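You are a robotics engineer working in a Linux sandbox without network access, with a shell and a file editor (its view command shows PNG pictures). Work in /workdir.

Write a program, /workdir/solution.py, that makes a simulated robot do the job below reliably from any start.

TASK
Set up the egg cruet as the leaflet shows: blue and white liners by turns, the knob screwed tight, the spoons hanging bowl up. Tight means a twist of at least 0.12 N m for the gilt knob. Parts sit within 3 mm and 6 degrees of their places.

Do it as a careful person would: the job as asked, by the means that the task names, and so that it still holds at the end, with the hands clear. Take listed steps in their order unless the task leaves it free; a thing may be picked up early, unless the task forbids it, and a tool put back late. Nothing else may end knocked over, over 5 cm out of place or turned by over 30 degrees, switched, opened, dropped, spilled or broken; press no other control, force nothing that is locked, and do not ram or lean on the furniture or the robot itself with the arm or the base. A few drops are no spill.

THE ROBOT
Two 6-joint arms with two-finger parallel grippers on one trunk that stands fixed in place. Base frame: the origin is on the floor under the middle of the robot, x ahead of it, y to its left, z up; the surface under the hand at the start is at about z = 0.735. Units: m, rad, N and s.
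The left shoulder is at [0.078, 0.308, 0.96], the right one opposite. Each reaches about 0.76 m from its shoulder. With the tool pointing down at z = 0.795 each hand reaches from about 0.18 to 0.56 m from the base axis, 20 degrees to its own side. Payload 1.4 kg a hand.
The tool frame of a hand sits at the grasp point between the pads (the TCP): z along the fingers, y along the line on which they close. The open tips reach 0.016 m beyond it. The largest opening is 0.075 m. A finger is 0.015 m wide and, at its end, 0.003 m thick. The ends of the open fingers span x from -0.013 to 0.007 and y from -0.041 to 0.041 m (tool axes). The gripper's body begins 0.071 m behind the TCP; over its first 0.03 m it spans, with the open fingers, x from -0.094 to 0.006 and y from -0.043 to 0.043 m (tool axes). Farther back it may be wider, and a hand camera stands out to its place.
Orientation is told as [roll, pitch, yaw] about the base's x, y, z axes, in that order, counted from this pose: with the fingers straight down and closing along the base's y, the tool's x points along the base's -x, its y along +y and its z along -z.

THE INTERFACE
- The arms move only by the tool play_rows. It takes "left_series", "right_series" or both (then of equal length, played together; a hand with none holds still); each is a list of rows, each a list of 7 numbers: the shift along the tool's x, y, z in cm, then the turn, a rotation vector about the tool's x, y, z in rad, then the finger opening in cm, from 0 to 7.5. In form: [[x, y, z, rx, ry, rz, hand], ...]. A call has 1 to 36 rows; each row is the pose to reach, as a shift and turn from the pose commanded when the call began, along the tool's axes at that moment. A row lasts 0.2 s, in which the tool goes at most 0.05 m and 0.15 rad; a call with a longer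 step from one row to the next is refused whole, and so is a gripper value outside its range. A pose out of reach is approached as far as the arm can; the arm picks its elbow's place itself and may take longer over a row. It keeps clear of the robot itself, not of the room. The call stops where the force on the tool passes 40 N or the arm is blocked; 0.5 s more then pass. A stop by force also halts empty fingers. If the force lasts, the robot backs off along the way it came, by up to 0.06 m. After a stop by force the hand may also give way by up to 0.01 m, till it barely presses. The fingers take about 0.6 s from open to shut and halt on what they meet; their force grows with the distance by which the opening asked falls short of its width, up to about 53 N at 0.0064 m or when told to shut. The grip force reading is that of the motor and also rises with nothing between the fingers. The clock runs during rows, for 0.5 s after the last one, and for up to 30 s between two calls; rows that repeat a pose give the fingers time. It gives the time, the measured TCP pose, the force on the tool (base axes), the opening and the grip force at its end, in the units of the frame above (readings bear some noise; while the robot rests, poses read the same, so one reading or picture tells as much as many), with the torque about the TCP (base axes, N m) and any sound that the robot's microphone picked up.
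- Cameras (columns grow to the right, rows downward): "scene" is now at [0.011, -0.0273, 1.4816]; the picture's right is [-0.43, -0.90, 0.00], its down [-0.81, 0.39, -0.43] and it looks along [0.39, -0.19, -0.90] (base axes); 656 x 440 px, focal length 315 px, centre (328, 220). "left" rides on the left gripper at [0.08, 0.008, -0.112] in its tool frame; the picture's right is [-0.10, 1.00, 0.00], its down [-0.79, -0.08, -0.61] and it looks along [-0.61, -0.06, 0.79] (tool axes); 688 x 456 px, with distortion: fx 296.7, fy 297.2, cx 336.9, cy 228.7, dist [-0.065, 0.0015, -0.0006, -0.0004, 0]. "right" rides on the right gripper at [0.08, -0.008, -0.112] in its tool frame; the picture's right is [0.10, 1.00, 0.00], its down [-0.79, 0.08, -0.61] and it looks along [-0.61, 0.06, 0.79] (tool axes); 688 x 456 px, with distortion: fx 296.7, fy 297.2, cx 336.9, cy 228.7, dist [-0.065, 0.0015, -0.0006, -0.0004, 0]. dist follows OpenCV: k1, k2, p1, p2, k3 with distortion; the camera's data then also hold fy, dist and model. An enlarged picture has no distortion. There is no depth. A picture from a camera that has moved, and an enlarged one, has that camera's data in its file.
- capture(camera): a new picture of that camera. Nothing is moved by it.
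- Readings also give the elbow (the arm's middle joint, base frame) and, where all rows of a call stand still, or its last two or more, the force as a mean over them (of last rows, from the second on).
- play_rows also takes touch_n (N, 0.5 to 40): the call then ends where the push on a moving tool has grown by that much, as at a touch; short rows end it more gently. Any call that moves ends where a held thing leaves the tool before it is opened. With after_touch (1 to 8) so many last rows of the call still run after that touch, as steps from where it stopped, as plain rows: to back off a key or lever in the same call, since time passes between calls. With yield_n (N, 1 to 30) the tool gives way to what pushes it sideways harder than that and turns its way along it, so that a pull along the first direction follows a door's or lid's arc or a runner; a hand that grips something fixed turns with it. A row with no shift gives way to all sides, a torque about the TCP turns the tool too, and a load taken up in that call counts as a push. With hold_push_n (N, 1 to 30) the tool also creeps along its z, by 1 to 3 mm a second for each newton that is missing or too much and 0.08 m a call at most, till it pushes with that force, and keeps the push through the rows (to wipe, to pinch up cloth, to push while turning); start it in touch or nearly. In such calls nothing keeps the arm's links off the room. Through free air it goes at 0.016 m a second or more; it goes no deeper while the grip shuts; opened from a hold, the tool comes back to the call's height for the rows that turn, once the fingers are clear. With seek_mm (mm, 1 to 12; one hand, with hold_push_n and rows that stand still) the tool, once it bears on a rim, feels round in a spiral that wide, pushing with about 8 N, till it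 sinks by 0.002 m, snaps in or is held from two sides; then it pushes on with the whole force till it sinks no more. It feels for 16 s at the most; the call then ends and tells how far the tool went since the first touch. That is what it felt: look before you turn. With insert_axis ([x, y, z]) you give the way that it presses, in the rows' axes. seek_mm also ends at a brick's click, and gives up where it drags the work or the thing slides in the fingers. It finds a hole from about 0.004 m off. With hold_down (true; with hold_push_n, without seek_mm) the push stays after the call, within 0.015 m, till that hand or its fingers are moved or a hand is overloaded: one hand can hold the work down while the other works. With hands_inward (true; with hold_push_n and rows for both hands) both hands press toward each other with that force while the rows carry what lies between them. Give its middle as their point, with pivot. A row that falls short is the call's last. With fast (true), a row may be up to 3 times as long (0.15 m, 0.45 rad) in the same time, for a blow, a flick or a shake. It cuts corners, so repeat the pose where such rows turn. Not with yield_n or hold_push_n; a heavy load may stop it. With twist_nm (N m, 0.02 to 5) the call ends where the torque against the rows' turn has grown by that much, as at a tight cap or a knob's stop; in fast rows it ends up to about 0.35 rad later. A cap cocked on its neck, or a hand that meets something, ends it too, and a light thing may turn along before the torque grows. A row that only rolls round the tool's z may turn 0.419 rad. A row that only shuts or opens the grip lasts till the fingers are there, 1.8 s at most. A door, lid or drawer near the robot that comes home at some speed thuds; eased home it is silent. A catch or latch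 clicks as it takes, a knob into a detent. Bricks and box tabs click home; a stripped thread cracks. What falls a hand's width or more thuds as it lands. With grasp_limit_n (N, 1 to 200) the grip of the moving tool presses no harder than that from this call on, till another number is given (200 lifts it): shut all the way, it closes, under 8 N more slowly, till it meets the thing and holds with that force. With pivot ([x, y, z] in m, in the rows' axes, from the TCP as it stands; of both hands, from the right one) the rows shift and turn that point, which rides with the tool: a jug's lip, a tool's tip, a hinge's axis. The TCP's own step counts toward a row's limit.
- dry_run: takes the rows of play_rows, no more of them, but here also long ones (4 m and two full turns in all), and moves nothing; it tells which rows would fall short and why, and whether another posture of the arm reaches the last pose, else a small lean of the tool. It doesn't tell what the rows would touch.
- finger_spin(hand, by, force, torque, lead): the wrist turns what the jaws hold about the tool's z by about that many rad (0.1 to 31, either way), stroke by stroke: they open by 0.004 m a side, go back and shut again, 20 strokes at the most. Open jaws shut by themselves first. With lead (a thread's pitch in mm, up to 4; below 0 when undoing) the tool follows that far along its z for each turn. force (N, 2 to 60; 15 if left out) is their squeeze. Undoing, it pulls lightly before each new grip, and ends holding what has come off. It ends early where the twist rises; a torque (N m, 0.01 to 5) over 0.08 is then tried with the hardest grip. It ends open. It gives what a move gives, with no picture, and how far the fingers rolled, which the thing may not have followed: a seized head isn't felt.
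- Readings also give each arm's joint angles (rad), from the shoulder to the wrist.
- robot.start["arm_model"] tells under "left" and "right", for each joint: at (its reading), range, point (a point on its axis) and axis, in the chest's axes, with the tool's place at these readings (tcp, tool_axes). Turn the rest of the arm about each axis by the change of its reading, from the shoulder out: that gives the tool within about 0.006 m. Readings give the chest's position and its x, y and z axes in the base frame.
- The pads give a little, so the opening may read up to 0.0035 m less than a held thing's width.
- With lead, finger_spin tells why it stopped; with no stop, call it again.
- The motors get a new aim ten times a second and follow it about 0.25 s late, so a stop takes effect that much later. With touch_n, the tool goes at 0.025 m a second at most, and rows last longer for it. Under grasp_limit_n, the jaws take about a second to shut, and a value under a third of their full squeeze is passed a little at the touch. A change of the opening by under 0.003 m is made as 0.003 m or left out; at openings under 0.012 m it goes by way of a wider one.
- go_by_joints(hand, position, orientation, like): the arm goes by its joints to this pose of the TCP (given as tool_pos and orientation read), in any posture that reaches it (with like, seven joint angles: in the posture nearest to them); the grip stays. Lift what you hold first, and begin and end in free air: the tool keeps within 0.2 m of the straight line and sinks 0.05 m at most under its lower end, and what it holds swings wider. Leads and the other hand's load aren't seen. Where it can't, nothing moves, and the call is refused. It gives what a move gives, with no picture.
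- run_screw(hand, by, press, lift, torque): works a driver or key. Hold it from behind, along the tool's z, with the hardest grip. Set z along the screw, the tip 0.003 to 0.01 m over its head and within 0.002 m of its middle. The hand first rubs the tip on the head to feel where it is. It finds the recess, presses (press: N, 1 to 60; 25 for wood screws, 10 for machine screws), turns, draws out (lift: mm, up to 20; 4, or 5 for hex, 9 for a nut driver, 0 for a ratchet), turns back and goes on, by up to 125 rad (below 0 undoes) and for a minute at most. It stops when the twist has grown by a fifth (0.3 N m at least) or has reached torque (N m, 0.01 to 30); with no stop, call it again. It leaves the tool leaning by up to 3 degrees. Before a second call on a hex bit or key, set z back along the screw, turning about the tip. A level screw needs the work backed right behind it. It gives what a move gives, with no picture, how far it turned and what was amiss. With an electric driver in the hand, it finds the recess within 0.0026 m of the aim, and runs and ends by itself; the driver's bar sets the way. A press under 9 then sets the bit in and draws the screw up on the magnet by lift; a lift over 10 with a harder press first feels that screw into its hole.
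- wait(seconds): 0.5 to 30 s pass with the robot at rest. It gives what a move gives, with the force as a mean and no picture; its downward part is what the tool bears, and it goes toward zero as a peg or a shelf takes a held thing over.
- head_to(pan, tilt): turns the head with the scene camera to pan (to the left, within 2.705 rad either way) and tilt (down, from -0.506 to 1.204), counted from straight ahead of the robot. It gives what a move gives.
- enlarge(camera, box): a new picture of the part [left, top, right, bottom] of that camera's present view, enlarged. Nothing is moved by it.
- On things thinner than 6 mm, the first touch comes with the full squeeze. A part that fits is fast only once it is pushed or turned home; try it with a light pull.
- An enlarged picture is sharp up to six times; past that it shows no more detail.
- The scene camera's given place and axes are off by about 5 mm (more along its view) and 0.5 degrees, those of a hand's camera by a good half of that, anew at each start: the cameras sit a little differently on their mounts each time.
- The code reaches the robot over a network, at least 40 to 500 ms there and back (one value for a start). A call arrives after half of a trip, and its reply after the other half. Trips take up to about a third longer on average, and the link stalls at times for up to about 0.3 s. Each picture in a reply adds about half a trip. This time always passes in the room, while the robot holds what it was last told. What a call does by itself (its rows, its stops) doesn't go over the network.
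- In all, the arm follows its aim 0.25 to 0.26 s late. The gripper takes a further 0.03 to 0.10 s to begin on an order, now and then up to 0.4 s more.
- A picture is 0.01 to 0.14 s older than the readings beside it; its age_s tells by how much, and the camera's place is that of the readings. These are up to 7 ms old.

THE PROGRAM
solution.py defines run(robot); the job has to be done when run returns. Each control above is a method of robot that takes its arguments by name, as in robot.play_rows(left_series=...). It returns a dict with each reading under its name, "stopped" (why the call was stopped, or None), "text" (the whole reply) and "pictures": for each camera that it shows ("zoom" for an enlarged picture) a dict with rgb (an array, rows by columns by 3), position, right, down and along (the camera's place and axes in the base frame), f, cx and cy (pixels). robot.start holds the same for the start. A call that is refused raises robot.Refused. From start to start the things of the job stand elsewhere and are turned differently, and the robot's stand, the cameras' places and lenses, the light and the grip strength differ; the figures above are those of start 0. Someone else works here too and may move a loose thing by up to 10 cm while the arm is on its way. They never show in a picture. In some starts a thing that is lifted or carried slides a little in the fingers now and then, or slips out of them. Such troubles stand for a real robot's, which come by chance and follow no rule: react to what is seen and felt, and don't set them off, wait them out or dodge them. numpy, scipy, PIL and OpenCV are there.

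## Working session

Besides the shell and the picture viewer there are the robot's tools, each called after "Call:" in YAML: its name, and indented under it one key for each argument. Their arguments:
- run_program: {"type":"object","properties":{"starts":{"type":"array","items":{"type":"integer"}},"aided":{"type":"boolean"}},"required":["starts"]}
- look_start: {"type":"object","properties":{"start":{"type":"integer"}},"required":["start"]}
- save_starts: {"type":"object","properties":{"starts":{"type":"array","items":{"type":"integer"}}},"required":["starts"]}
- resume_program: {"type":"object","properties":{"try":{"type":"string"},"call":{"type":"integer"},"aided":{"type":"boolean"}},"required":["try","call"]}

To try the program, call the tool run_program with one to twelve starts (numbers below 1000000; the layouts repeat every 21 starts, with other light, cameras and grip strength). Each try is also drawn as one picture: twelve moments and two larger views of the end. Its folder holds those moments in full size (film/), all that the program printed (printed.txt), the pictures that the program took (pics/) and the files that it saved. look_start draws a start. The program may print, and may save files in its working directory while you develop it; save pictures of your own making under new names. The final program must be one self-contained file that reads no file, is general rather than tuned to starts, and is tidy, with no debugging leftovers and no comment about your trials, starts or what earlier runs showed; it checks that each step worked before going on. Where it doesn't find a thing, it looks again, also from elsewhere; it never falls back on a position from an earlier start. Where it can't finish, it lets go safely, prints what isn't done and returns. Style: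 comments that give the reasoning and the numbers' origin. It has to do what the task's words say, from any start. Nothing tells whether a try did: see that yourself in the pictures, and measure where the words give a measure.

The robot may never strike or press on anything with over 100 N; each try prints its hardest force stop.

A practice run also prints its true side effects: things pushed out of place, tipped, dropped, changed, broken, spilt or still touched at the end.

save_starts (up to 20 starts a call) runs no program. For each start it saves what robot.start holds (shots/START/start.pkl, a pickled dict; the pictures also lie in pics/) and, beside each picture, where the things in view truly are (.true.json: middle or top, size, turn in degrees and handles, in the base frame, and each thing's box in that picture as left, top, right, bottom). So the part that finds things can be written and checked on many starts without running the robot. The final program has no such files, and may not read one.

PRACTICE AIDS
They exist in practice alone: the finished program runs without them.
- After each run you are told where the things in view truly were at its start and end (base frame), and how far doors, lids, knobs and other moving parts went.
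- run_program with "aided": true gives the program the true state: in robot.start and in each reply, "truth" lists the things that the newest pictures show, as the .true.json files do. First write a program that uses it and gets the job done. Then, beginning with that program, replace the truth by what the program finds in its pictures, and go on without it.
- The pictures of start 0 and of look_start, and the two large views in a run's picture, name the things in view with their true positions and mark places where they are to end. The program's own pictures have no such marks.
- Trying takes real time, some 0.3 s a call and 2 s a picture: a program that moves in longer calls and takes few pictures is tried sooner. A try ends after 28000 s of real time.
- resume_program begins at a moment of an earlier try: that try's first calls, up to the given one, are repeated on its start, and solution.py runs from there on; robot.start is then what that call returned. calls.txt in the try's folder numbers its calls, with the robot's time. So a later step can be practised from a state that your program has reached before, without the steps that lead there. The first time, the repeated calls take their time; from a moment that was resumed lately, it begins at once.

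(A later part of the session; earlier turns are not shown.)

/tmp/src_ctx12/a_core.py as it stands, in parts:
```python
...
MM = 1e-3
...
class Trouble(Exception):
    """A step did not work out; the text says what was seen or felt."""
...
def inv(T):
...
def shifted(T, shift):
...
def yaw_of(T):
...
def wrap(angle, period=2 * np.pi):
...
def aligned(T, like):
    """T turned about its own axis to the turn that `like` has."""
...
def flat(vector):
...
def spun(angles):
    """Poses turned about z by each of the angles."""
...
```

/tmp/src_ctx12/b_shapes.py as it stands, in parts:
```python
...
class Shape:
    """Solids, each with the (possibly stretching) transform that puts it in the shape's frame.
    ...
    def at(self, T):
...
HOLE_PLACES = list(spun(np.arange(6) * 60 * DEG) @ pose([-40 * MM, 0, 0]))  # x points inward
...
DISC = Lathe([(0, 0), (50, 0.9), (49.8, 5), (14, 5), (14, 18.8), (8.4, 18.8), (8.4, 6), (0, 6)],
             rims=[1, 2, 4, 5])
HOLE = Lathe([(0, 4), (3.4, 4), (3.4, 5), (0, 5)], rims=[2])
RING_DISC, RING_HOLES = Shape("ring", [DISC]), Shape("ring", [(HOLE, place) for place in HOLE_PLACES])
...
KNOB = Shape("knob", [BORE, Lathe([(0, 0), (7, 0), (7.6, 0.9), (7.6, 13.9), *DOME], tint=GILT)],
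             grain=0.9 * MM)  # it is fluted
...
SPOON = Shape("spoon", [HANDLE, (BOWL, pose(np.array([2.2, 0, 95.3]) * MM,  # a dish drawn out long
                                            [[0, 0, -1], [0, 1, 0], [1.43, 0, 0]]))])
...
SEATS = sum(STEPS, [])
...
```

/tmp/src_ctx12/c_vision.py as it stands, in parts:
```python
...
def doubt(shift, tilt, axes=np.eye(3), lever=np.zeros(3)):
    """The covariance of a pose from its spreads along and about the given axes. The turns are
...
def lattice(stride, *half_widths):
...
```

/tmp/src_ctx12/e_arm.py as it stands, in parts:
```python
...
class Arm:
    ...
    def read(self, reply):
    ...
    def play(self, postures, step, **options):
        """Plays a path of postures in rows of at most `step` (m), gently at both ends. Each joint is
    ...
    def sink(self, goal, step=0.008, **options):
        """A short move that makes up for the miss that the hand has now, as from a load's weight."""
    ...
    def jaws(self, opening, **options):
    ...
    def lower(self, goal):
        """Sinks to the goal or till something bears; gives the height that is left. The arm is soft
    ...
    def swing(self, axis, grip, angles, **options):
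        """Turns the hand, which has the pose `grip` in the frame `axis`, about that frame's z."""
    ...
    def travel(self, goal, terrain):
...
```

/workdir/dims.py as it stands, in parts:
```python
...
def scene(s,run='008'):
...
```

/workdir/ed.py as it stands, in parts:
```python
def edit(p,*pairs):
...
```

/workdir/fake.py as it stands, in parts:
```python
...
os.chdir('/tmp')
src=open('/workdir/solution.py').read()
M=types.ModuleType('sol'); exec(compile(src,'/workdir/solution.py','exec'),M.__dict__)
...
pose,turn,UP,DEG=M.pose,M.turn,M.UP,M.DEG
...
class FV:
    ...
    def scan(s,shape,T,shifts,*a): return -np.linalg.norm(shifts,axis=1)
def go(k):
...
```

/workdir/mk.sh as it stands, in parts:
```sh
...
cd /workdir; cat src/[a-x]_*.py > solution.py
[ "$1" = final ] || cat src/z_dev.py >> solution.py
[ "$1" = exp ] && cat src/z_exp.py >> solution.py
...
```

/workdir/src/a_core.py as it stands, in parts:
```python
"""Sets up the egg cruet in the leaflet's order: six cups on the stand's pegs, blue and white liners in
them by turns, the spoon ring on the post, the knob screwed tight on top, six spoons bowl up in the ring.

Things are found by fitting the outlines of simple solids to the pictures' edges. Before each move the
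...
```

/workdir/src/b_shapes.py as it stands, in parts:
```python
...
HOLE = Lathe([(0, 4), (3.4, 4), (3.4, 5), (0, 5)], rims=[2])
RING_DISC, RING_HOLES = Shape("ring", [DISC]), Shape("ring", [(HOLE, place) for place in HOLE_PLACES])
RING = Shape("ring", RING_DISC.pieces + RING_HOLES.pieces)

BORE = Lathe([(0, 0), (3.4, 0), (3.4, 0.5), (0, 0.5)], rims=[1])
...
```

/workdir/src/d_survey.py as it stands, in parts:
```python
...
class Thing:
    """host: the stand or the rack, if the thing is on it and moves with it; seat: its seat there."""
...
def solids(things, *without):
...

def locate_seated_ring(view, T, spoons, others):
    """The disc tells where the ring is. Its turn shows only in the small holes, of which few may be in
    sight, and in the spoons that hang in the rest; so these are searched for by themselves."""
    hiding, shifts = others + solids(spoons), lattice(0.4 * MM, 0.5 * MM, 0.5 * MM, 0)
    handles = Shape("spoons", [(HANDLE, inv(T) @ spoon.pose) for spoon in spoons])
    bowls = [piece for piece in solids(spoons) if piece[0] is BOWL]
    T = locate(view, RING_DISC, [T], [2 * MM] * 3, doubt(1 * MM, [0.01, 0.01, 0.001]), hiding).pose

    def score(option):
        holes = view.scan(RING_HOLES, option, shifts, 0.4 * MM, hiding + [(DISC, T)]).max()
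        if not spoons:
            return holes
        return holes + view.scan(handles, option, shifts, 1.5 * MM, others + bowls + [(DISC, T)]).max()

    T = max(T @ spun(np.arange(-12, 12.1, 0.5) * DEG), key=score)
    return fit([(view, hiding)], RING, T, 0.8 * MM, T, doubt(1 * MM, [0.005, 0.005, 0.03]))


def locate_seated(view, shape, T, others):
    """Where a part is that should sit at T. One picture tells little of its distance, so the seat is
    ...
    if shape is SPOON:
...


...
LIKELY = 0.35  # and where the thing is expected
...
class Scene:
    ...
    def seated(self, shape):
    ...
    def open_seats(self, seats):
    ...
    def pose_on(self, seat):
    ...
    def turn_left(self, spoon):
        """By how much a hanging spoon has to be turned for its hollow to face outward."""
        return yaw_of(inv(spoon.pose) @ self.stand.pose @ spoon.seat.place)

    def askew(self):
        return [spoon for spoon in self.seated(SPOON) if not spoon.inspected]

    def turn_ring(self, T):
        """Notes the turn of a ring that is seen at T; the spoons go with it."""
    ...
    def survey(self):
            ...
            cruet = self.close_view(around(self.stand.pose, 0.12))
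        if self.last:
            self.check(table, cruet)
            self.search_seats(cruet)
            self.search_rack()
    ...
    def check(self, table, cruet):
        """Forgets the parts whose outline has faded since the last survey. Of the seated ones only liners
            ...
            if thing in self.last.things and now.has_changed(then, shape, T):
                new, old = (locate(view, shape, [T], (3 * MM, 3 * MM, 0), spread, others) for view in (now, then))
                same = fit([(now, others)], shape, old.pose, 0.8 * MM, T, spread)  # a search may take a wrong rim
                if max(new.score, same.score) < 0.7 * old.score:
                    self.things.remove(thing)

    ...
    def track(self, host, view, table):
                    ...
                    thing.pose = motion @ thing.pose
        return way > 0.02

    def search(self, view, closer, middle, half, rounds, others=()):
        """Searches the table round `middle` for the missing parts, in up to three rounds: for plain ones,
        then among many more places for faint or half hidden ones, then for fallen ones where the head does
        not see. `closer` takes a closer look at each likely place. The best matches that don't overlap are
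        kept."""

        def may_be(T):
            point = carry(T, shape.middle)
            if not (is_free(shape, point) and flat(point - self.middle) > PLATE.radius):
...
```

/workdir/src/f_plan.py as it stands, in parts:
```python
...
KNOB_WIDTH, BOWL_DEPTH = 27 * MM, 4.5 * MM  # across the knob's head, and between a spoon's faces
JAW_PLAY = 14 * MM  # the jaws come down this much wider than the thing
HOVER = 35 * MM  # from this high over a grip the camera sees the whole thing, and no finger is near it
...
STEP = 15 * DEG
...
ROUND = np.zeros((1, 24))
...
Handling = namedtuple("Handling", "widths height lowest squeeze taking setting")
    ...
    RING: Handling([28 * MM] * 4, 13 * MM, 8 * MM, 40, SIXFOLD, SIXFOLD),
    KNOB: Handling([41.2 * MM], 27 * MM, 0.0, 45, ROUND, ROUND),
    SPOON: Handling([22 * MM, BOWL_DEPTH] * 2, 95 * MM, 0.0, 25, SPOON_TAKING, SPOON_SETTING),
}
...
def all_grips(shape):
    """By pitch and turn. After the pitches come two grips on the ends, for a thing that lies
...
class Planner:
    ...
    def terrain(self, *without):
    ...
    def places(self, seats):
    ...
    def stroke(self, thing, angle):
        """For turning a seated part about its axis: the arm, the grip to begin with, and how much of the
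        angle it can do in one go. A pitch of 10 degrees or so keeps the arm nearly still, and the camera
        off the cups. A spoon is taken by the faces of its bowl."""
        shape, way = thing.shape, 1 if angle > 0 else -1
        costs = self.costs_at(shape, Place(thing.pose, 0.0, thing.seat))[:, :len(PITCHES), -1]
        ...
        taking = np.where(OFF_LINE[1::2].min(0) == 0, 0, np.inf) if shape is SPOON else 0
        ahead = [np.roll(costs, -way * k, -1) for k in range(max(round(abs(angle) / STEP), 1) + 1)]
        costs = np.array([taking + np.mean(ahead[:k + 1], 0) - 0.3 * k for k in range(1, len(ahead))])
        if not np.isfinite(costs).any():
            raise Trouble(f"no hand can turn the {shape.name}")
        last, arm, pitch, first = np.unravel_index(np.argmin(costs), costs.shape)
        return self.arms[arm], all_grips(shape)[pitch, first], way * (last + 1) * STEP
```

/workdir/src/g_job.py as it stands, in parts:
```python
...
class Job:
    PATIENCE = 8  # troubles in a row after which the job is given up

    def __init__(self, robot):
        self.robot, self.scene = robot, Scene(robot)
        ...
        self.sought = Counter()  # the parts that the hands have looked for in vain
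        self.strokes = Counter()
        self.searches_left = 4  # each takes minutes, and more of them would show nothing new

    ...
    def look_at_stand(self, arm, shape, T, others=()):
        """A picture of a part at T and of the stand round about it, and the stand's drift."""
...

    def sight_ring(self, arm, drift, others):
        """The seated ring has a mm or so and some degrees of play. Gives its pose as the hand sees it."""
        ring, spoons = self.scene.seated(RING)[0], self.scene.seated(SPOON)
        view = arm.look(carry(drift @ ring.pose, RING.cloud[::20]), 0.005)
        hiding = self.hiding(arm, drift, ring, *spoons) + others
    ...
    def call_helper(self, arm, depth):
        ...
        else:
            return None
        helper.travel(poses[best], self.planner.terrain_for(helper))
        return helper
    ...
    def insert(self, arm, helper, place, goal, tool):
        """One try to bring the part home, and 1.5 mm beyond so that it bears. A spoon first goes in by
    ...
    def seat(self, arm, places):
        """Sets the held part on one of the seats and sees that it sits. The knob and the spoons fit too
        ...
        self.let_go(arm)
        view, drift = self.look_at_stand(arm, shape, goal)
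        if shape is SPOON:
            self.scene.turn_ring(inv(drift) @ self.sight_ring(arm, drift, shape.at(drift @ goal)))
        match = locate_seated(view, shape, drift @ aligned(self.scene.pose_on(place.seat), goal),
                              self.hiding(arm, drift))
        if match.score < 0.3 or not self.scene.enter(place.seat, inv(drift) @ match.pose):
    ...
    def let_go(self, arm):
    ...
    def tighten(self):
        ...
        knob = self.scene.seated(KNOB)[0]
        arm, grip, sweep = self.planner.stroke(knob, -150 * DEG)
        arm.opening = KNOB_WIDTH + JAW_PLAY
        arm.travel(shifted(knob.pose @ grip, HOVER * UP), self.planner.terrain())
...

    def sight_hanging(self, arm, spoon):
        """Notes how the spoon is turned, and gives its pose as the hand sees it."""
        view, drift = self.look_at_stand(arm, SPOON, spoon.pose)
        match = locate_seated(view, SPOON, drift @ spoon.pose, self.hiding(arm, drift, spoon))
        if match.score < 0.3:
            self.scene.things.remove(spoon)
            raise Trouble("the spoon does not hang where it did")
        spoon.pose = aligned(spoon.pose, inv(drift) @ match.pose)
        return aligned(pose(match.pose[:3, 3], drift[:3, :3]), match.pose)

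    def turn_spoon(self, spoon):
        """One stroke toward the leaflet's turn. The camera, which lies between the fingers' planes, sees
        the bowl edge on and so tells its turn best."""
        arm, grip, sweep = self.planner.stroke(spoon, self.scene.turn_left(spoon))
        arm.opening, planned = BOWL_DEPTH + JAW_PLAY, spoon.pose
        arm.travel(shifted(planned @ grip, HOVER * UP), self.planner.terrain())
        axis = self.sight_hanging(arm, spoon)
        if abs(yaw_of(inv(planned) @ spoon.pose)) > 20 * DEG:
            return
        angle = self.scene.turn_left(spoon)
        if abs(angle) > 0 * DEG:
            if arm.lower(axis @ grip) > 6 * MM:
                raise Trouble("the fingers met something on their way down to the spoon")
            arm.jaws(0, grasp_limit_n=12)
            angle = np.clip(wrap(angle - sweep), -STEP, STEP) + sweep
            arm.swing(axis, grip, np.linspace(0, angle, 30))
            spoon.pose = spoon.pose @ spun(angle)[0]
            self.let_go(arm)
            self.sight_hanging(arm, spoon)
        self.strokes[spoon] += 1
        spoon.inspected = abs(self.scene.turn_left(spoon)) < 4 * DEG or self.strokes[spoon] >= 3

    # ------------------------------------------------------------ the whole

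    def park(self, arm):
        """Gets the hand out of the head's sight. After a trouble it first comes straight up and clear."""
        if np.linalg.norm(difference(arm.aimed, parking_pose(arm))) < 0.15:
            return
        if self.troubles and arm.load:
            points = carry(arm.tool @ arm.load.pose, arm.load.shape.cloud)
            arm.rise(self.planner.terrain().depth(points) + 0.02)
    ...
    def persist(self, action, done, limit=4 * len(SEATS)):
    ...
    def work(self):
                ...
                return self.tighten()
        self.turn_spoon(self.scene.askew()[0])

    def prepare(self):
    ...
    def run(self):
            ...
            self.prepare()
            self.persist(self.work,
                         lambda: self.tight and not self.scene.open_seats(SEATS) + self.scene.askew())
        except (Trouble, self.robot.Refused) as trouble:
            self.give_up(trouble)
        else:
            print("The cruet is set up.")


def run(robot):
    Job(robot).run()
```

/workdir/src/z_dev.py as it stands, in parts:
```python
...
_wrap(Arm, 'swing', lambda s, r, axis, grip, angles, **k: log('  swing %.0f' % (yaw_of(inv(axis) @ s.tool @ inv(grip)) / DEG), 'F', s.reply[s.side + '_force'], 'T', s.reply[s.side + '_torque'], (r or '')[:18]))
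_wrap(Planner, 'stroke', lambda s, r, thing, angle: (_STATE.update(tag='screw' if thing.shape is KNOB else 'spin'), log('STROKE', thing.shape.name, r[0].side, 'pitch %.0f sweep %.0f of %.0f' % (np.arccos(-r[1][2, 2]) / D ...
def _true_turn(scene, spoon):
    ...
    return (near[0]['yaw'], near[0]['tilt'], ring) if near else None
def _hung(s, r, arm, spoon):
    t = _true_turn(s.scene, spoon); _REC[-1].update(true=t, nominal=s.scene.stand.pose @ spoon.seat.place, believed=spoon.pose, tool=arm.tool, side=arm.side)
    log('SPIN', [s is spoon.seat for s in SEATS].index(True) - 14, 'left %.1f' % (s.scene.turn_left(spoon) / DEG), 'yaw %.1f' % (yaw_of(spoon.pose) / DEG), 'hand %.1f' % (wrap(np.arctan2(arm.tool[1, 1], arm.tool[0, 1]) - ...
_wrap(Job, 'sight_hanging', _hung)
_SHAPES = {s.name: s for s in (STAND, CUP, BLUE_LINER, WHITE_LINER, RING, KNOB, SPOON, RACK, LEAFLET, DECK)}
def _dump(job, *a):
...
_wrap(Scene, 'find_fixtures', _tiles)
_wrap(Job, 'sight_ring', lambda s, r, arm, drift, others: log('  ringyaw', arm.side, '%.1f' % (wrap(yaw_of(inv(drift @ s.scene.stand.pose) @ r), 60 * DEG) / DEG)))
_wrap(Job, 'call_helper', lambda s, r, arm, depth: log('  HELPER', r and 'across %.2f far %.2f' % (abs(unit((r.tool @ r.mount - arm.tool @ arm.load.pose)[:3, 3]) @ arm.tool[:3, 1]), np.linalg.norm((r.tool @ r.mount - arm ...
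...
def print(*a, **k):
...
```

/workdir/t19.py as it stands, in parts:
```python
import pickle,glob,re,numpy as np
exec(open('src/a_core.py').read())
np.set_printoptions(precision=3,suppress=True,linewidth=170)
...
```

```bash
cd /workdir; cp -r src /tmp/src_ctx13; cat > /tmp/e14a.py <<'EOF'
import sys; sys.path.insert(0,'/workdir')
from ed import *
import re
def between(path, a, b, new):
    s=open(path).read(); i=s.index(a); j=s.index(b,i); open(path,'w').write(s[:i]+new+s[j:])
edit('src/b_shapes.py',('''RING_DISC, RING_HOLES = Shape("ring", [DISC]), Shape("ring", [(HOLE, place) for place in HOLE_PLACES])
RING = Shape("ring", RING_DISC.pieces + RING_HOLES.pieces)
''','''RING_DISC, RING = Shape("ring", [DISC]), Shape("ring", [DISC] + [(HOLE, place) for place in HOLE_PLACES])
'''))
between('src/d_survey.py','def locate_seated_ring(','def locate_seated(','''def locate_seated_ring(view, T, spoons, others):
    """The disc tells where the ring is. Its turn shows only in the small holes that are still open, and
    less sharply in the spoons that hang in the rest; so these are searched for by themselves."""
    hiding, shifts = others + solids(spoons), lattice(0.4 * MM, 0.5 * MM, 0.5 * MM, 0)
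    hanging = Shape("spoons", [(solid, inv(T) @ place) for solid, place in solids(spoons)])
    holes = Shape("holes", [(HOLE, place) for place in HOLE_PLACES
                            if all(flat((T @ place - spoon.pose)[:3, 3]) > 0.02 for spoon in spoons)])
    T = locate(view, RING_DISC, [T], [2 * MM] * 3, doubt(1 * MM, [0.01, 0.01, 0.001]), hiding).pose
    options = T @ spun(np.arange(-12, 12.1, 0.5) * DEG)
    scores = [sum(view.scan(shape, option, shifts, stride, cover + [(DISC, T)]).max()
                  for shape, stride, cover in ((holes, 0.4 * MM, hiding), (hanging, 1.2 * MM, others))
                  if shape.pieces) for option in options]
    T = options[np.argmax(scores if holes.pieces else np.convolve(scores, [1, 2, 3, 2, 1], "same"))]
    return fit([(view, hiding)], Shape("ring", [DISC] + holes.pieces), T, 0.8 * MM, T,
               doubt(1 * MM, [0.005, 0.005, 0.03]))


''')
edit('src/d_survey.py',
('''        return yaw_of(inv(spoon.pose) @ self.stand.pose @ spoon.seat.place)

    def askew(self):
        return [spoon for spoon in self.seated(SPOON) if not spoon.inspected]
''','''        return yaw_of(inv(spoon.pose) @ self.pose_on(spoon.seat))
'''),
('''        if self.last:
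            self.check(table, cruet)
''','''        if self.seated(SPOON):
            self.track_ring(cruet)
        if self.last:
            self.check(table, cruet)
'''),
('''                new, old = (locate(view, shape, [T], (3 * MM, 3 * MM, 0), spread, others) for view in (now, then))
                same = fit([(now, others)], shape, old.pose, 0.8 * MM, T, spread)  # a search may take a wrong rim
''','''                new, old = (locate(view, shape, [T], (3 * MM, 3 * MM, 0), spread, others)
                            for view in (now, then))
                same = fit([(now, others)], shape, old.pose, 0.8 * MM, T, spread)  # a search may swap rims
'''),
('''        return way > 0.02

''','''        return way > 0.02

    def track_ring(self, cruet):
        """Work on a spoon may have turned the ring within its play."""
        ring, spoons = self.seated(RING)[0], self.seated(SPOON)
        match = locate_seated_ring(cruet, ring.pose, spoons, solids(self.things, ring, *spoons))
        if match.score > LIKELY:
            self.turn_ring(match.pose)

'''))
edit('src/f_plan.py',
('''        """For turning a seated part about its axis: the arm, the grip to begin with, and how much of the
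        angle it can do in one go. A pitch of 10 degrees or so keeps the arm nearly still, and the camera
        off the cups. A spoon is taken by the faces of its bowl."""
''','''        """For turning a seated part about its axis: the arm, the grip to begin with, and how much of the
        angle it can do in one go; None if no hand can. A pitch of 10 degrees or so keeps the arm nearly
        still, and the camera off the cups. A spoon is taken by the faces of its bowl."""
'''),
('''        ahead = [np.roll(costs, -way * k, -1) for k in range(max(round(abs(angle) / STEP), 1) + 1)]
''','''        ahead = [np.roll(costs, -way * k, -1) for k in range(int(abs(angle) / STEP - 1e-6) + 2)]
'''),
('''            raise Trouble(f"no hand can turn the {shape.name}")
''','''            return None
'''),
('''        return self.arms[arm], all_grips(shape)[pitch, first], way * (last + 1) * STEP''',
 '''        return self.arms[arm], all_grips(shape)[pitch, first], way * min((last + 1) * STEP, abs(angle))'''),
('''    KNOB: Handling([41.2 * MM], 27 * MM, 0.0, 45, ROUND, ROUND),
''','''    KNOB: Handling([41.2 * MM], 27 * MM, 0.0, 45, ROUND, ROUND),  # its length: it may be taken by its ends
'''))
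edit('src/g_job.py',
('''    PATIENCE = 8  # troubles in a row after which the job is given up
''','''    PATIENCE = 8  # troubles in a row after which the job is given up
    STROKES = 5  # for each spoon: half a turn takes up to three
'''),
('''        self.strokes = Counter()
''','''        self.strokes, self.outward = Counter(), set()  # by spoon; the spoons whose hollows face outward
'''),
('''    def sight_ring(self, arm, drift, others):
        """The seated ring has a mm or so and some degrees of play. Gives its pose as the hand sees it."""
        ring, spoons = self.scene.seated(RING)[0], self.scene.seated(SPOON)
''','''    def sight_ring(self, arm, drift, others, newcomers=()):
        """The seated ring has a mm or so and some degrees of play. Gives its pose as the hand sees it.
        The newcomers are spoons that have just been let go in it."""
        ring, spoons = self.scene.seated(RING)[0], [*self.scene.seated(SPOON), *newcomers]
'''),
('''        view, drift = self.look_at_stand(arm, shape, goal)
        if shape is SPOON:
            self.scene.turn_ring(inv(drift) @ self.sight_ring(arm, drift, shape.at(drift @ goal)))
''','''        view, drift = self.look_at_stand(arm, shape, goal)
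        if shape is SPOON:
            spoon = Thing(SPOON, aligned(self.scene.pose_on(place.seat), goal))
            self.scene.turn_ring(inv(drift) @ self.sight_ring(arm, drift, [], [spoon]))
'''),
('''        arm, grip, sweep = self.planner.stroke(knob, -150 * DEG)
''','''        stroke = self.planner.stroke(knob, -150 * DEG)
        if not stroke:
            raise Trouble("no hand can turn the knob")
        arm, grip, sweep = stroke
'''),
('''        self.turn_spoon(self.scene.askew()[0])
''','''        self.turn_spoon(min(self.spoons_to_turn(), key=lambda spoon: self.strokes[spoon]))

    def is_done(self):
        return self.tight and not self.scene.open_seats(SEATS) and not self.spoons_to_turn()
'''),
('''            self.persist(self.work,
                         lambda: self.tight and not self.scene.open_seats(SEATS) + self.scene.askew())
''','''            self.persist(self.work, self.is_done)
'''),
('''            print("The cruet is set up.")
''','''            print("The cruet is set up.")
        askew = set(self.scene.seated(SPOON)) - self.outward
        if askew:
            print(f"Hanging bowl up, but not turned to face outward: {len(askew)} x spoon")
'''))
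between('src/g_job.py','    def sight_hanging(','    # ------------------------------------------------------------ the whole','''    def sight_hanging(self, arm, spoon):
        """Gives the stand's drift from over a hanging spoon. A picture tells the bowl's turn to some 15
        degrees only, so it is believed where it differs by more from what was thought."""
        view, drift = self.look_at_stand(arm, SPOON, spoon.pose)
        match = locate_seated(view, SPOON, drift @ spoon.pose, self.hiding(arm, drift, spoon))
        off = yaw_of(inv(drift @ spoon.pose) @ match.pose)
        if match.score > LIKELY and abs(off) > 25 * DEG:
            spoon.pose = spoon.pose @ spun(off)[0]
            raise Trouble("a spoon is turned otherwise than was thought")
        return drift

    def turn_spoon(self, spoon):
        """One stroke toward the turn that the leaflet shows. The flat pads bring the bowl into line with
        themselves, so the hand's turn is the spoon's. At the end it is led to where its hole belongs."""
        stroke = self.planner.stroke(spoon, self.scene.turn_left(spoon))
        self.strokes[spoon] += 1 if stroke else self.STROKES
        if not stroke:
            return
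        arm, grip, sweep = stroke
        arm.opening = BOWL_DEPTH + JAW_PLAY
        arm.travel(shifted(spoon.pose @ grip, HOVER * UP), self.planner.terrain())
        self.outward.discard(spoon)
        drift = self.sight_hanging(arm, spoon)
        if arm.lower(drift @ spoon.pose @ grip) > 6 * MM:
            raise Trouble("the fingers met something on their way down to the spoon")
        arm.jaws(0, grasp_limit_n=12)
        if not 0.5 * BOWL_DEPTH < arm.width < BOWL_DEPTH + 3 * MM:
            raise Trouble("the spoon's bowl does not lie flat between the fingers")
        arm.swing(drift @ spoon.pose, grip, np.linspace(0, sweep, 30))
        spoon.pose = spoon.pose @ spun(sweep)[0]
        self.scene.turn_ring(self.scene.stand.pose)
        arm.sink(drift @ spoon.pose @ grip, 0.002)
        self.let_go(arm)
        self.sight_hanging(arm, spoon)
        if abs(self.scene.turn_left(spoon)) < 1 * DEG:
            self.outward.add(spoon)

    def spoons_to_turn(self):
        """Those that don't face outward yet. After them any spoon may serve once more to draw the ring
        back, if that is so far off the middle of its play that the holes are 2 mm from their places."""
        spoons = self.scene.seated(SPOON)
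        askew = [spoon for spoon in spoons if spoon not in self.outward and self.strokes[spoon] < self.STROKES]
        return askew or [spoon for spoon in spoons if self.strokes[spoon] < 2 and abs(self.scene.play) > 3 * DEG]

''')
edit('src/a_core.py',('''the knob screwed tight on top, six spoons bowl up in the ring.
''','''the knob screwed tight on top, six spoons bowl up in the ring,
which are then turned with their hollows outward.
'''))
edit('src/z_dev.py',
('''log('STROKE', thing.shape.name, r[0].side,''','''log('NOTE no stroke') if not r else log('STROKE', thing.shape.name, r[0].side,'''),
('''def _hung(s, r, arm, spoon):
''','''def _hung(s, r, arm, spoon):
    r = r @ spoon.pose
'''),
('''_wrap(Job, 'sight_hanging', _hung)''','''_wrap(Job, 'sight_hanging', _hung)
_wrap(Scene, 'track_ring', lambda s, r, cruet: log('  headplay %.1f' % (s.play / DEG), [t['yaw'] for t in (_STATE.get('truth') or []) if isinstance(t, dict) and t['name'] in ('spoon ring', 'cruet stand')]))'''),
('''lambda s, r, arm, drift, others: log('  ringyaw\'''','''lambda s, r, arm, drift, *a: log('  ringyaw\''''))
EOF
python /tmp/e14a.py; grep -n RING_HOLES src/*.py; ./mk.sh; awk 'length>110{print FILENAME": "FNR": "length}' src/[a-x]*.py; cat fake.py | head -60; cat spinfeas.py
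```

```text
2424 solution.py
src/g_job.py: 485: 111
src/g_job.py: 486: 113
"""Kinematic stand-in for the robot: exercises planning and travel without pictures."""
import sys,os,types
os.chdir('/tmp')
src=open('/workdir/solution.py').read()
M=types.ModuleType('sol'); exec(compile(src,'/workdir/solution.py','exec'),M.__dict__)
os.chdir('/workdir')
import numpy as np,pickle,json,glob
from scipy.spatial.transform import Rotation
from vis import *
pose,turn,UP,DEG=M.pose,M.turn,M.UP,M.DEG
def layout(s,scene):
    tr=json.load(open(glob.glob(f'shots/{s}/pics/*scene.true.json')[0]))['things']
    for f in glob.glob(f'shots/{s}/pics/*.true.json'):
        for t in json.load(open(f))['things']:
            if not any(np.allclose(t['centre'],u['centre']) for u in tr): tr.append(t)
    try: tr=pickle.load(open(f'runs/008_start{s}/log.pkl','rb'))[0]['truth']
    except: pass
    sp=min([t['centre'] for t in tr if t['name']=='egg spoon'],key=lambda c:c[1]); S=pose([sp[0]-0.129,sp[1]-0.11,0.759])
    scene.stand=M.Thing(M.STAND,S); scene.rack=M.Thing(M.RACK,pose([sp[0],sp[1]+0.125,0.743])); scene.middle=S[:3,3]+M.MAT*UP
    scene.things+=[scene.stand,scene.rack]+[M.Thing(M.SPOON,scene.rack.pose@p,scene.rack) for p in M.SLOT_PLACES]
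    for t in tr:
        sh={'silver':M.CUP,'blue':M.BLUE_LINER,'white':M.WHITE_LINER,'spoon':M.RING}.get(t['name'].split()[0])
        if sh: scene.things.append(M.Thing(sh,pose([*t['centre'][:2],t['foot_top_z'][0]+(0.005 if t['tilt'] else 0)],turn((t['yaw']+30)*DEG*UP))))
    scene.things.append(M.Thing(M.KNOB,M.shifted(M.resting(M.KNOB,np.pi/2,s*50*DEG),scene.middle+[0.2,-0.12,0])))
    for sh,n in scene.missing().items():
        for _ in range(n): scene.things.append(M.Thing(sh,pose(scene.free_spots(1)[0])))
class Fake:
    class Refused(Exception): pass
    def __init__(s,k):
        s.start=pickle.load(open(f'shots/{k}/start.pkl','rb')); s.state={a:b for a,b in s.start.items() if a!='pictures'}; s.state.update(stopped=None,text='')
        s.T={h:pose(s.start[h+'_tool_pos'],rpy2R(s.start[h+'_orientation'])) for h in ('left','right')}; s.width=0.045; s.rows=0; s.strokes=0
    def play_rows(s,**k):
        for h in ('left','right'):
            if h+'_series' in k:
                rows=np.array(k[h+'_series']); assert len(rows)<=36 and rows[:,6].max()<=7.5 and rows[:,6].min()>=0
                full=np.vstack([np.zeros(7),rows]); s.rows+=len(rows)
                assert np.linalg.norm(np.diff(full[:,:3],axis=0),axis=1).max()<=5,'step'
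                r=Rotation.from_rotvec(full[:,3:6]); assert (r[:-1].inv()*r[1:]).magnitude().max()<=0.15,'turn'
                s.T[h]=s.T[h]@pose(rows[-1,:3]/100,turn(rows[-1,3:6]))
                s.state[h+'_tool_pos']=s.T[h][:3,3].copy(); s.state[h+'_orientation']=Rotation.from_matrix(s.T[h][:3,:3]@R0).as_euler('xyz')
                s.state[h+'_grip_width']=rows[-1,6]/100 if rows[-1,6]>0 else s.width
        s.strokes=s.strokes+('twist_nm' in k)
        return dict(s.state,stopped='twist' if 'twist_nm' in k and s.strokes>3 else None)
    def wait(s,**k): return dict(s.state,left_torque=[0,0,.3],right_torque=[0,0,.3])
    def __getattr__(s,n): return lambda **k: dict(s.state)
class FV:
    def __init__(s,c): s.camera=c
    def scan(s,shape,T,shifts,*a): return -np.linalg.norm(shifts,axis=1)
def go(k):
    r=Fake(k); M._STATE['firm']=0.9; M._REC.append(dict(score=0.9)); M.locate_seated=lambda view,shape,T,ot: M.Match(T,0.9,None)
    M.locate=lambda view,shape,guesses,window,spread,others=(),tries=3: M.Match(guesses[len(guesses)//2],0.9,spread*0.01)
    M.fit=lambda sights,shape,T,reach,expected,spread: M.Match(T,0.9,spread*0.01)
    M.fit_across=lambda a,b,shape,T,spread: M.Match(T,0.9,spread*0.01); M.locate_resting=lambda *a,**k: M.Match(np.eye(4),0,None)
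    M.locate_all_round=lambda sights,shape,g: M.Match(g[0],0.9,None); M.locate_seated_ring=lambda view,T,sp,ot: M.Match(T,0.9,None); M.has_colour=lambda *a: True
    M.locate_on_post=lambda view,T,ot: M.Match(M.shifted(T,-0.001*UP*(r.strokes>0)),0.9,None)
    M.Arm.look=lambda s,*a,**k: FV(s.tool@s.mount)
    M.Scene.find_fixtures=lambda s:layout(k,s); M.Scene.survey=lambda s:None
    take,put=M.Job.take,M.Job.put_down
    def tk(s,plan,*a,**k):
        r.width=M.HANDLING[plan.thing.shape].widths[0]
from feas import *
from multiprocessing import Pool
def one(s):
    rng=np.random.default_rng(s); sc,arms=layout(s); P=Planner(sc,arms); seat_all(sc,STEPS); out=[]
    sc.seated(KNOB)[0].pose[2,3]-=6*MM
    spoons=sc.seated(SPOON)
    for rep in range(2):
        for sp in spoons: sp.pose=sp.pose@spun(rng.uniform(-np.pi,np.pi) if rep==0 else rng.normal(0,0.1))[0]
        for k,sp in enumerate(spoons):
            txt='%d:'%k
            for i in range(5):
                a=sc.turn_left(sp)
                if abs(a)<0.01: break
                try: arm,g,sw=P.stroke(sp,a)
                except Trouble: txt+='FAIL(%.0f)'%(a/DEG); break
                b=np.clip(wrap(a-sw),-STEP,STEP)+sw
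                room=P.terrain_at(sp.pose).room(sp.pose@spun(np.linspace(0,b,12))@g,hand_cloud(18)).min()
                txt+='%s%.0f/%.0f/%.0f '%(arm.side[0],np.arccos(-g[2,2])/DEG,b/DEG,room/MM); sp.pose=sp.pose@spun(b)[0]
            out.append(txt)
        out.append('\n     ')
    return '%d %s %s'%(s,sc.stand.pose[:2,3].round(2),' '.join(out).rstrip())
if __name__=='__main__':
    for r in Pool(4).map(one,range(20)): print(r)
```

```bash
cd /workdir; cat > /tmp/e14b.py <<'EOF'
import sys; sys.path.insert(0,'/workdir')
from ed import *
edit('src/g_job.py',('''        spoons = self.scene.seated(SPOON)
        askew = [spoon for spoon in spoons if spoon not in self.outward and self.strokes[spoon] < self.STROKES]
        return askew or [spoon for spoon in spoons if self.strokes[spoon] < 2 and abs(self.scene.play) > 3 * DEG]
''','''        spoons = [spoon for spoon in self.scene.seated(SPOON) if self.strokes[spoon] < self.STROKES]
        return ([spoon for spoon in spoons if spoon not in self.outward]
                or [spoon for spoon in spoons if self.strokes[spoon] < 2 and abs(self.scene.play) > 3 * DEG])
'''))
edit('src/f_plan.py',('''        ahead = [np.roll(costs, -way * k, -1) for k in range(int(abs(angle) / STEP - 1e-6) + 2)]
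        costs = np.array([taking + np.mean(ahead[:k + 1], 0) - 0.3 * k for k in range(1, len(ahead))])
''','''        steps = max(int(np.ceil(round(abs(angle) / STEP, 3))), 1)
        ahead = [np.roll(costs, -way * k, -1) for k in range(steps + 1)]
        costs = np.array([taking + np.mean(ahead[:k + 1], 0) - 0.3 * k for k in range(1, steps + 1)])
'''))
edit('spinfeas.py',('''                try: arm,g,sw=P.stroke(sp,a)
                except Trouble: txt+='FAIL(%.0f)'%(a/DEG); break
                b=np.clip(wrap(a-sw),-STEP,STEP)+sw
''','''                try: arm,g,b=P.stroke(sp,a)
                except TypeError: txt+='FAIL(%.0f)'%(a/DEG); break
'''),('Pool(4)','Pool(2)'))
EOF
python /tmp/e14b.py; ./mk.sh; awk 'length>110{print FILENAME": "FNR": "length}' src/[a-x]*.py; sed -n 60,90p fake.py; export OMP_NUM_THREADS=1 OPENBLAS_NUM_THREADS=1; time python spinfeas.py | cut -c1-200
```

```text
2425 solution.py
        r.width=M.HANDLING[plan.thing.shape].widths[0]
        if plan.thing.shape is M.SPOON and abs(plan.grip[0,1])>0.7: r.width=0.0044
        return take(s,plan,*a,**k)
    def pd(s,arm,places=()):
        sh=arm.load.shape; put(s,arm,places); s.scene.things.append(M.Thing(sh,places[0].pose))
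    M.Job.take,M.Job.put_down=tk,pd; M.run(r); M.Job.take,M.Job.put_down=take,put
    return r
if __name__=='__main__':
    for k in sys.argv[1:]: print(k,go(int(k)).rows)
0 [ 0.37 -0.2 ] 0:r5/-49/6  1:r10/60/4 r15/23/6  2:r15/75/4 r10/90/4  3:r10/174/6  4:r5/-113/6  5:r20/-75/4 r10/-74/4  
      0:r10/-7/8  1:r10/-5/8  2:r10/4/8  3:r10/7/8  4:r10/4/8  5:
1 [ 0.42 -0.  ] 0:r10/-4/8  1:r20/-162/6  2:l20/105/4 r15/23/6  3:r20/-105/4 l20/-57/4  4:l15/68/4  5:r15/28/6  
      0:r10/3/8  1:l15/-3/8  2:r15/-2/8  3:r20/-2/10  4: 5:l5/-3/8
2 [ 0.42 -0.15] 0:r20/86/6  1:r0/73/6  2:r5/-60/8 r10/-53/4  3:r10/147/6  4:r10/-36/4  5:r10/-82/4  
      0:r10/2/8  1:r15/-4/8  2:r10/-2/8  3:r15/3/8  4:r10/-6/8  5:r15/2/8
3 [ 0.37 -0.05] 0:r20/149/6  1:l15/95/4  2:r20/-108/4  3:r20/-30/6  4:r10/146/4  5:r10/24/6  
      0:r10/12/8  1:r10/1/8  2:r10/5/8  3:r10/-19/6  4:r10/-1/8  5:r15/2/8
4 [ 0.42 -0.2 ] 0:r15/-160/4  1:r10/-4/8  2:r5/-120/6 r15/-51/4  3:r10/151/6  4:r15/-39/4  5:r15/44/4  
      0:r10/4/8  1:r10/-1/8  2:r15/9/8  3:r10/-1/10  4:r10/-1/8  5:r10/-9/8
5 [ 0.42 -0.15] 0:r20/-105/6 r10/-5/8  1:r15/-111/4  2:r15/-6/8  3:r10/77/6  4:r10/150/4 r10/11/8  5:r15/42/4  
      0:r10/3/8  1:r10/4/8  2:r15/-4/8  3:r10/-9/8  4:r10/-2/8  5:r10/7/8
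6 [ 0.37 -0.05] 0:l10/-14/8  1:l15/56/4  2:r10/47/4  3:r10/45/6  4:r10/-175/4  5:r5/-48/4  
      0:r10/-6/8  1:r10/-8/8  2:r10/-4/8  3:r10/-9/8  4:r10/-2/8  5:r5/-3/8
7 [ 0.42 -0.15] 0:r10/-45/6  1:r20/-143/4  2:r15/-99/4  3:r10/99/6  4:r10/60/4 r10/12/8  5:l30/-90/8 r10/-44/4  
      0: 1:r10/-8/8  2:r10/3/8  3:r10/4/8  4:r10/-3/8  5:r10/-2/8
8 [ 0.37 -0.05] 0:l15/62/6  1:r15/-175/4  2:r10/65/4  3:r10/-90/6 r15/-14/8  4:r10/-133/4  5:r10/39/4  
      0:r10/5/8  1:r10/-5/8  2:r15/-5/8  3:r10/-8/8  4:l15/-4/8  5:
9 [ 0.37 -0.05] 0:l20/-133/6  1:l15/77/4  2:r15/-37/4  3:l15/-100/6  4:r10/-78/4  5:l15/-150/4  
      0:l10/-2/8  1:r10/-1/8  2:r10/2/8  3:r10/5/8  4:l15/12/8  5:r10/-8/8
10 [ 0.42 -0.05] 0:r15/-150/4 r10/-14/8  1:r15/90/4 r10/15/6  2:r10/-45/8 r15/-73/4  3:r15/126/6  4:r15/-5/8  5:l15/131/4  
      0:r10/-5/8  1:r15/-5/8  2:r10/-3/8  3:r15/3/8  4:r15/4/8  5:r15/5/8
11 [ 0.42 -0.1 ] 0:r20/134/6  1: 2:r15/-37/4  3:r10/170/6  4:r10/120/6 r15/7/8  5:l25/-120/6 r10/-34/4  
      0:r15/-3/8  1:r10/1/8  2:r15/-4/8  3:r10/11/8  4:r15/-9/8  5:
12 [ 0.32 -0.15] 0:r20/90/6  1:r15/-161/4  2:r10/112/6  3:r10/115/6  4:l20/54/4  5:r10/97/4  
      0:r10/4/8  1:r10/8/8  2:r10/1/8  3:r10/-6/8  4: 5:r5/-3/8
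13 [ 0.42 -0.05] 0:l15/-131/4  1:r20/-128/4  2:r15/-112/4  3:r15/86/6  4:r10/135/6 r15/17/8  5:l10/-161/4  
      0:r10/-10/8  1: 2:r10/3/8  3:r15/-3/10  4:r15/-2/8  5:r15/2/8
14 [ 0.47 -0.1 ] 0:r20/-105/6 r10/-14/8  1:r10/50/4  2:r15/-73/4  3:r15/-90/6 FAIL(-40) 4:r15/-51/4  5:r15/-17/6  
      0: 1:r15/-3/8  2:r15/-6/8  3:FAIL(-35) 4:r15/-15/6  5:r15/5/8
15 [ 0.42 -0.05] 0:l20/-69/6  1:r15/-114/4  2:r10/56/4  3:r10/164/6  4:r15/-26/6  5:l15/127/4  
      0:r15/-3/8  1:r15/-5/8  2:r15/8/8  3:r15/-6/8  4:r10/3/8  5:r15/-12/8
16 [ 0.42 -0.15] 0:r15/-24/6  1:r10/25/6  2:r15/60/4 r10/86/4  3:r10/55/6  4:r5/-44/6  5:r5/105/6 r10/67/4  
      0:r15/-3/8  1:r10/2/8  2:r15/8/8  3:r10/4/8  4:r10/-1/8  5:r10/5/8
17 [ 0.37 -0.  ] 0:l20/-124/6  1:l10/122/4  2:r15/-21/6  3:r15/47/6  4:l15/103/4  5:r15/41/4  
      0:r10/2/8  1:l10/5/8  2:r10/5/8  3:l10/1/10  4: 5:r10/13/8
18 [ 0.37 -0.  ] 0:l10/36/6  1:r15/-78/4  2:r10/79/4  3:r10/150/6  4:r10/-169/6  5:r15/-23/6  
      0:r10/2/8  1:l15/-3/8  2:r10/-9/8  3:r10/-16/6  4:l15/5/8  5:r10/-6/8
19 [ 0.42 -0.  ] 0:l10/29/6  1:r15/-153/4  2:r10/81/4  3:l20/90/4 r15/68/6  4:l15/68/4  5:r15/-79/4  
      0:r10/-3/8  1:r5/3/8  2:r10/-4/8  3:r20/-3/10  4:l15/4/8  5:l5/-3/8
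real	0m27.389s
user	0m46.320s
sys	0m2.495s
```

```bash
cd /workdir; export OMP_NUM_THREADS=1 OPENBLAS_NUM_THREADS=1; time python fake.py 3 | tail -8; grep -E "STROKE|SPIN|NOTE" /tmp/log.txt | tail -24 | cut -c1-140; rm -f state.pkl
```

```text
The cruet is set up.
3 5077
[288    26] STROKE knob right pitch 15 sweep -150 of -150
[314    26] NOTE wait 0.3 0.3
[317    26] NOTE wait 0.3 0.3
[319    26] NOTE tight z 93.0
[417    36] NOTE dump at time 0.0
[417    37] STROKE spoon right pitch 10 sweep -0 of 0
[418    37] SPIN 3 left 0.0 yaw 180.0 hand 0.3 true None score 0.90 #0
[424    37] SPIN 3 left 0.0 yaw 180.0 hand -0.5 true None score 0.90 #0
[425    37] STROKE spoon right pitch 5 sweep 105 of 105
[426    37] SPIN 2 left 105.0 yaw 15.0 hand -0.0 true None score 0.90 #0
[432    37] SPIN 2 left 0.0 yaw 120.0 hand -0.5 true None score 0.90 #0
[433    37] STROKE spoon right pitch 10 sweep -0 of 0
[434    37] SPIN 0 left 0.0 yaw 0.0 hand 0.4 true None score 0.90 #0
[440    37] SPIN 0 left 0.0 yaw 0.0 hand -0.5 true None score 0.90 #0
[441    38] STROKE spoon right pitch 10 sweep -0 of -0
[442    38] SPIN 5 left -0.0 yaw -60.0 hand -0.0 true None score 0.90 #0
[448    38] SPIN 5 left 0.0 yaw -60.0 hand 0.1 true None score 0.90 #0
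[449    38] STROKE spoon right pitch 10 sweep -0 of -0
[450    38] SPIN 1 left -0.0 yaw 60.0 hand -0.0 true None score 0.90 #0
[456    38] SPIN 1 left -0.0 yaw 60.0 hand 0.1 true None score 0.90 #0
[457    38] STROKE spoon left pitch 15 sweep -0 of -0
[458    38] SPIN 4 left -0.0 yaw -120.0 hand 0.1 true None score 0.90 #0
[464    38] SPIN 4 left -0.0 yaw -120.0 hand -0.1 true None score 0.90 #0
[465    38] NOTE The cruet is set up.
real	0m38.925s
user	0m35.720s
sys	0m3.049s
```

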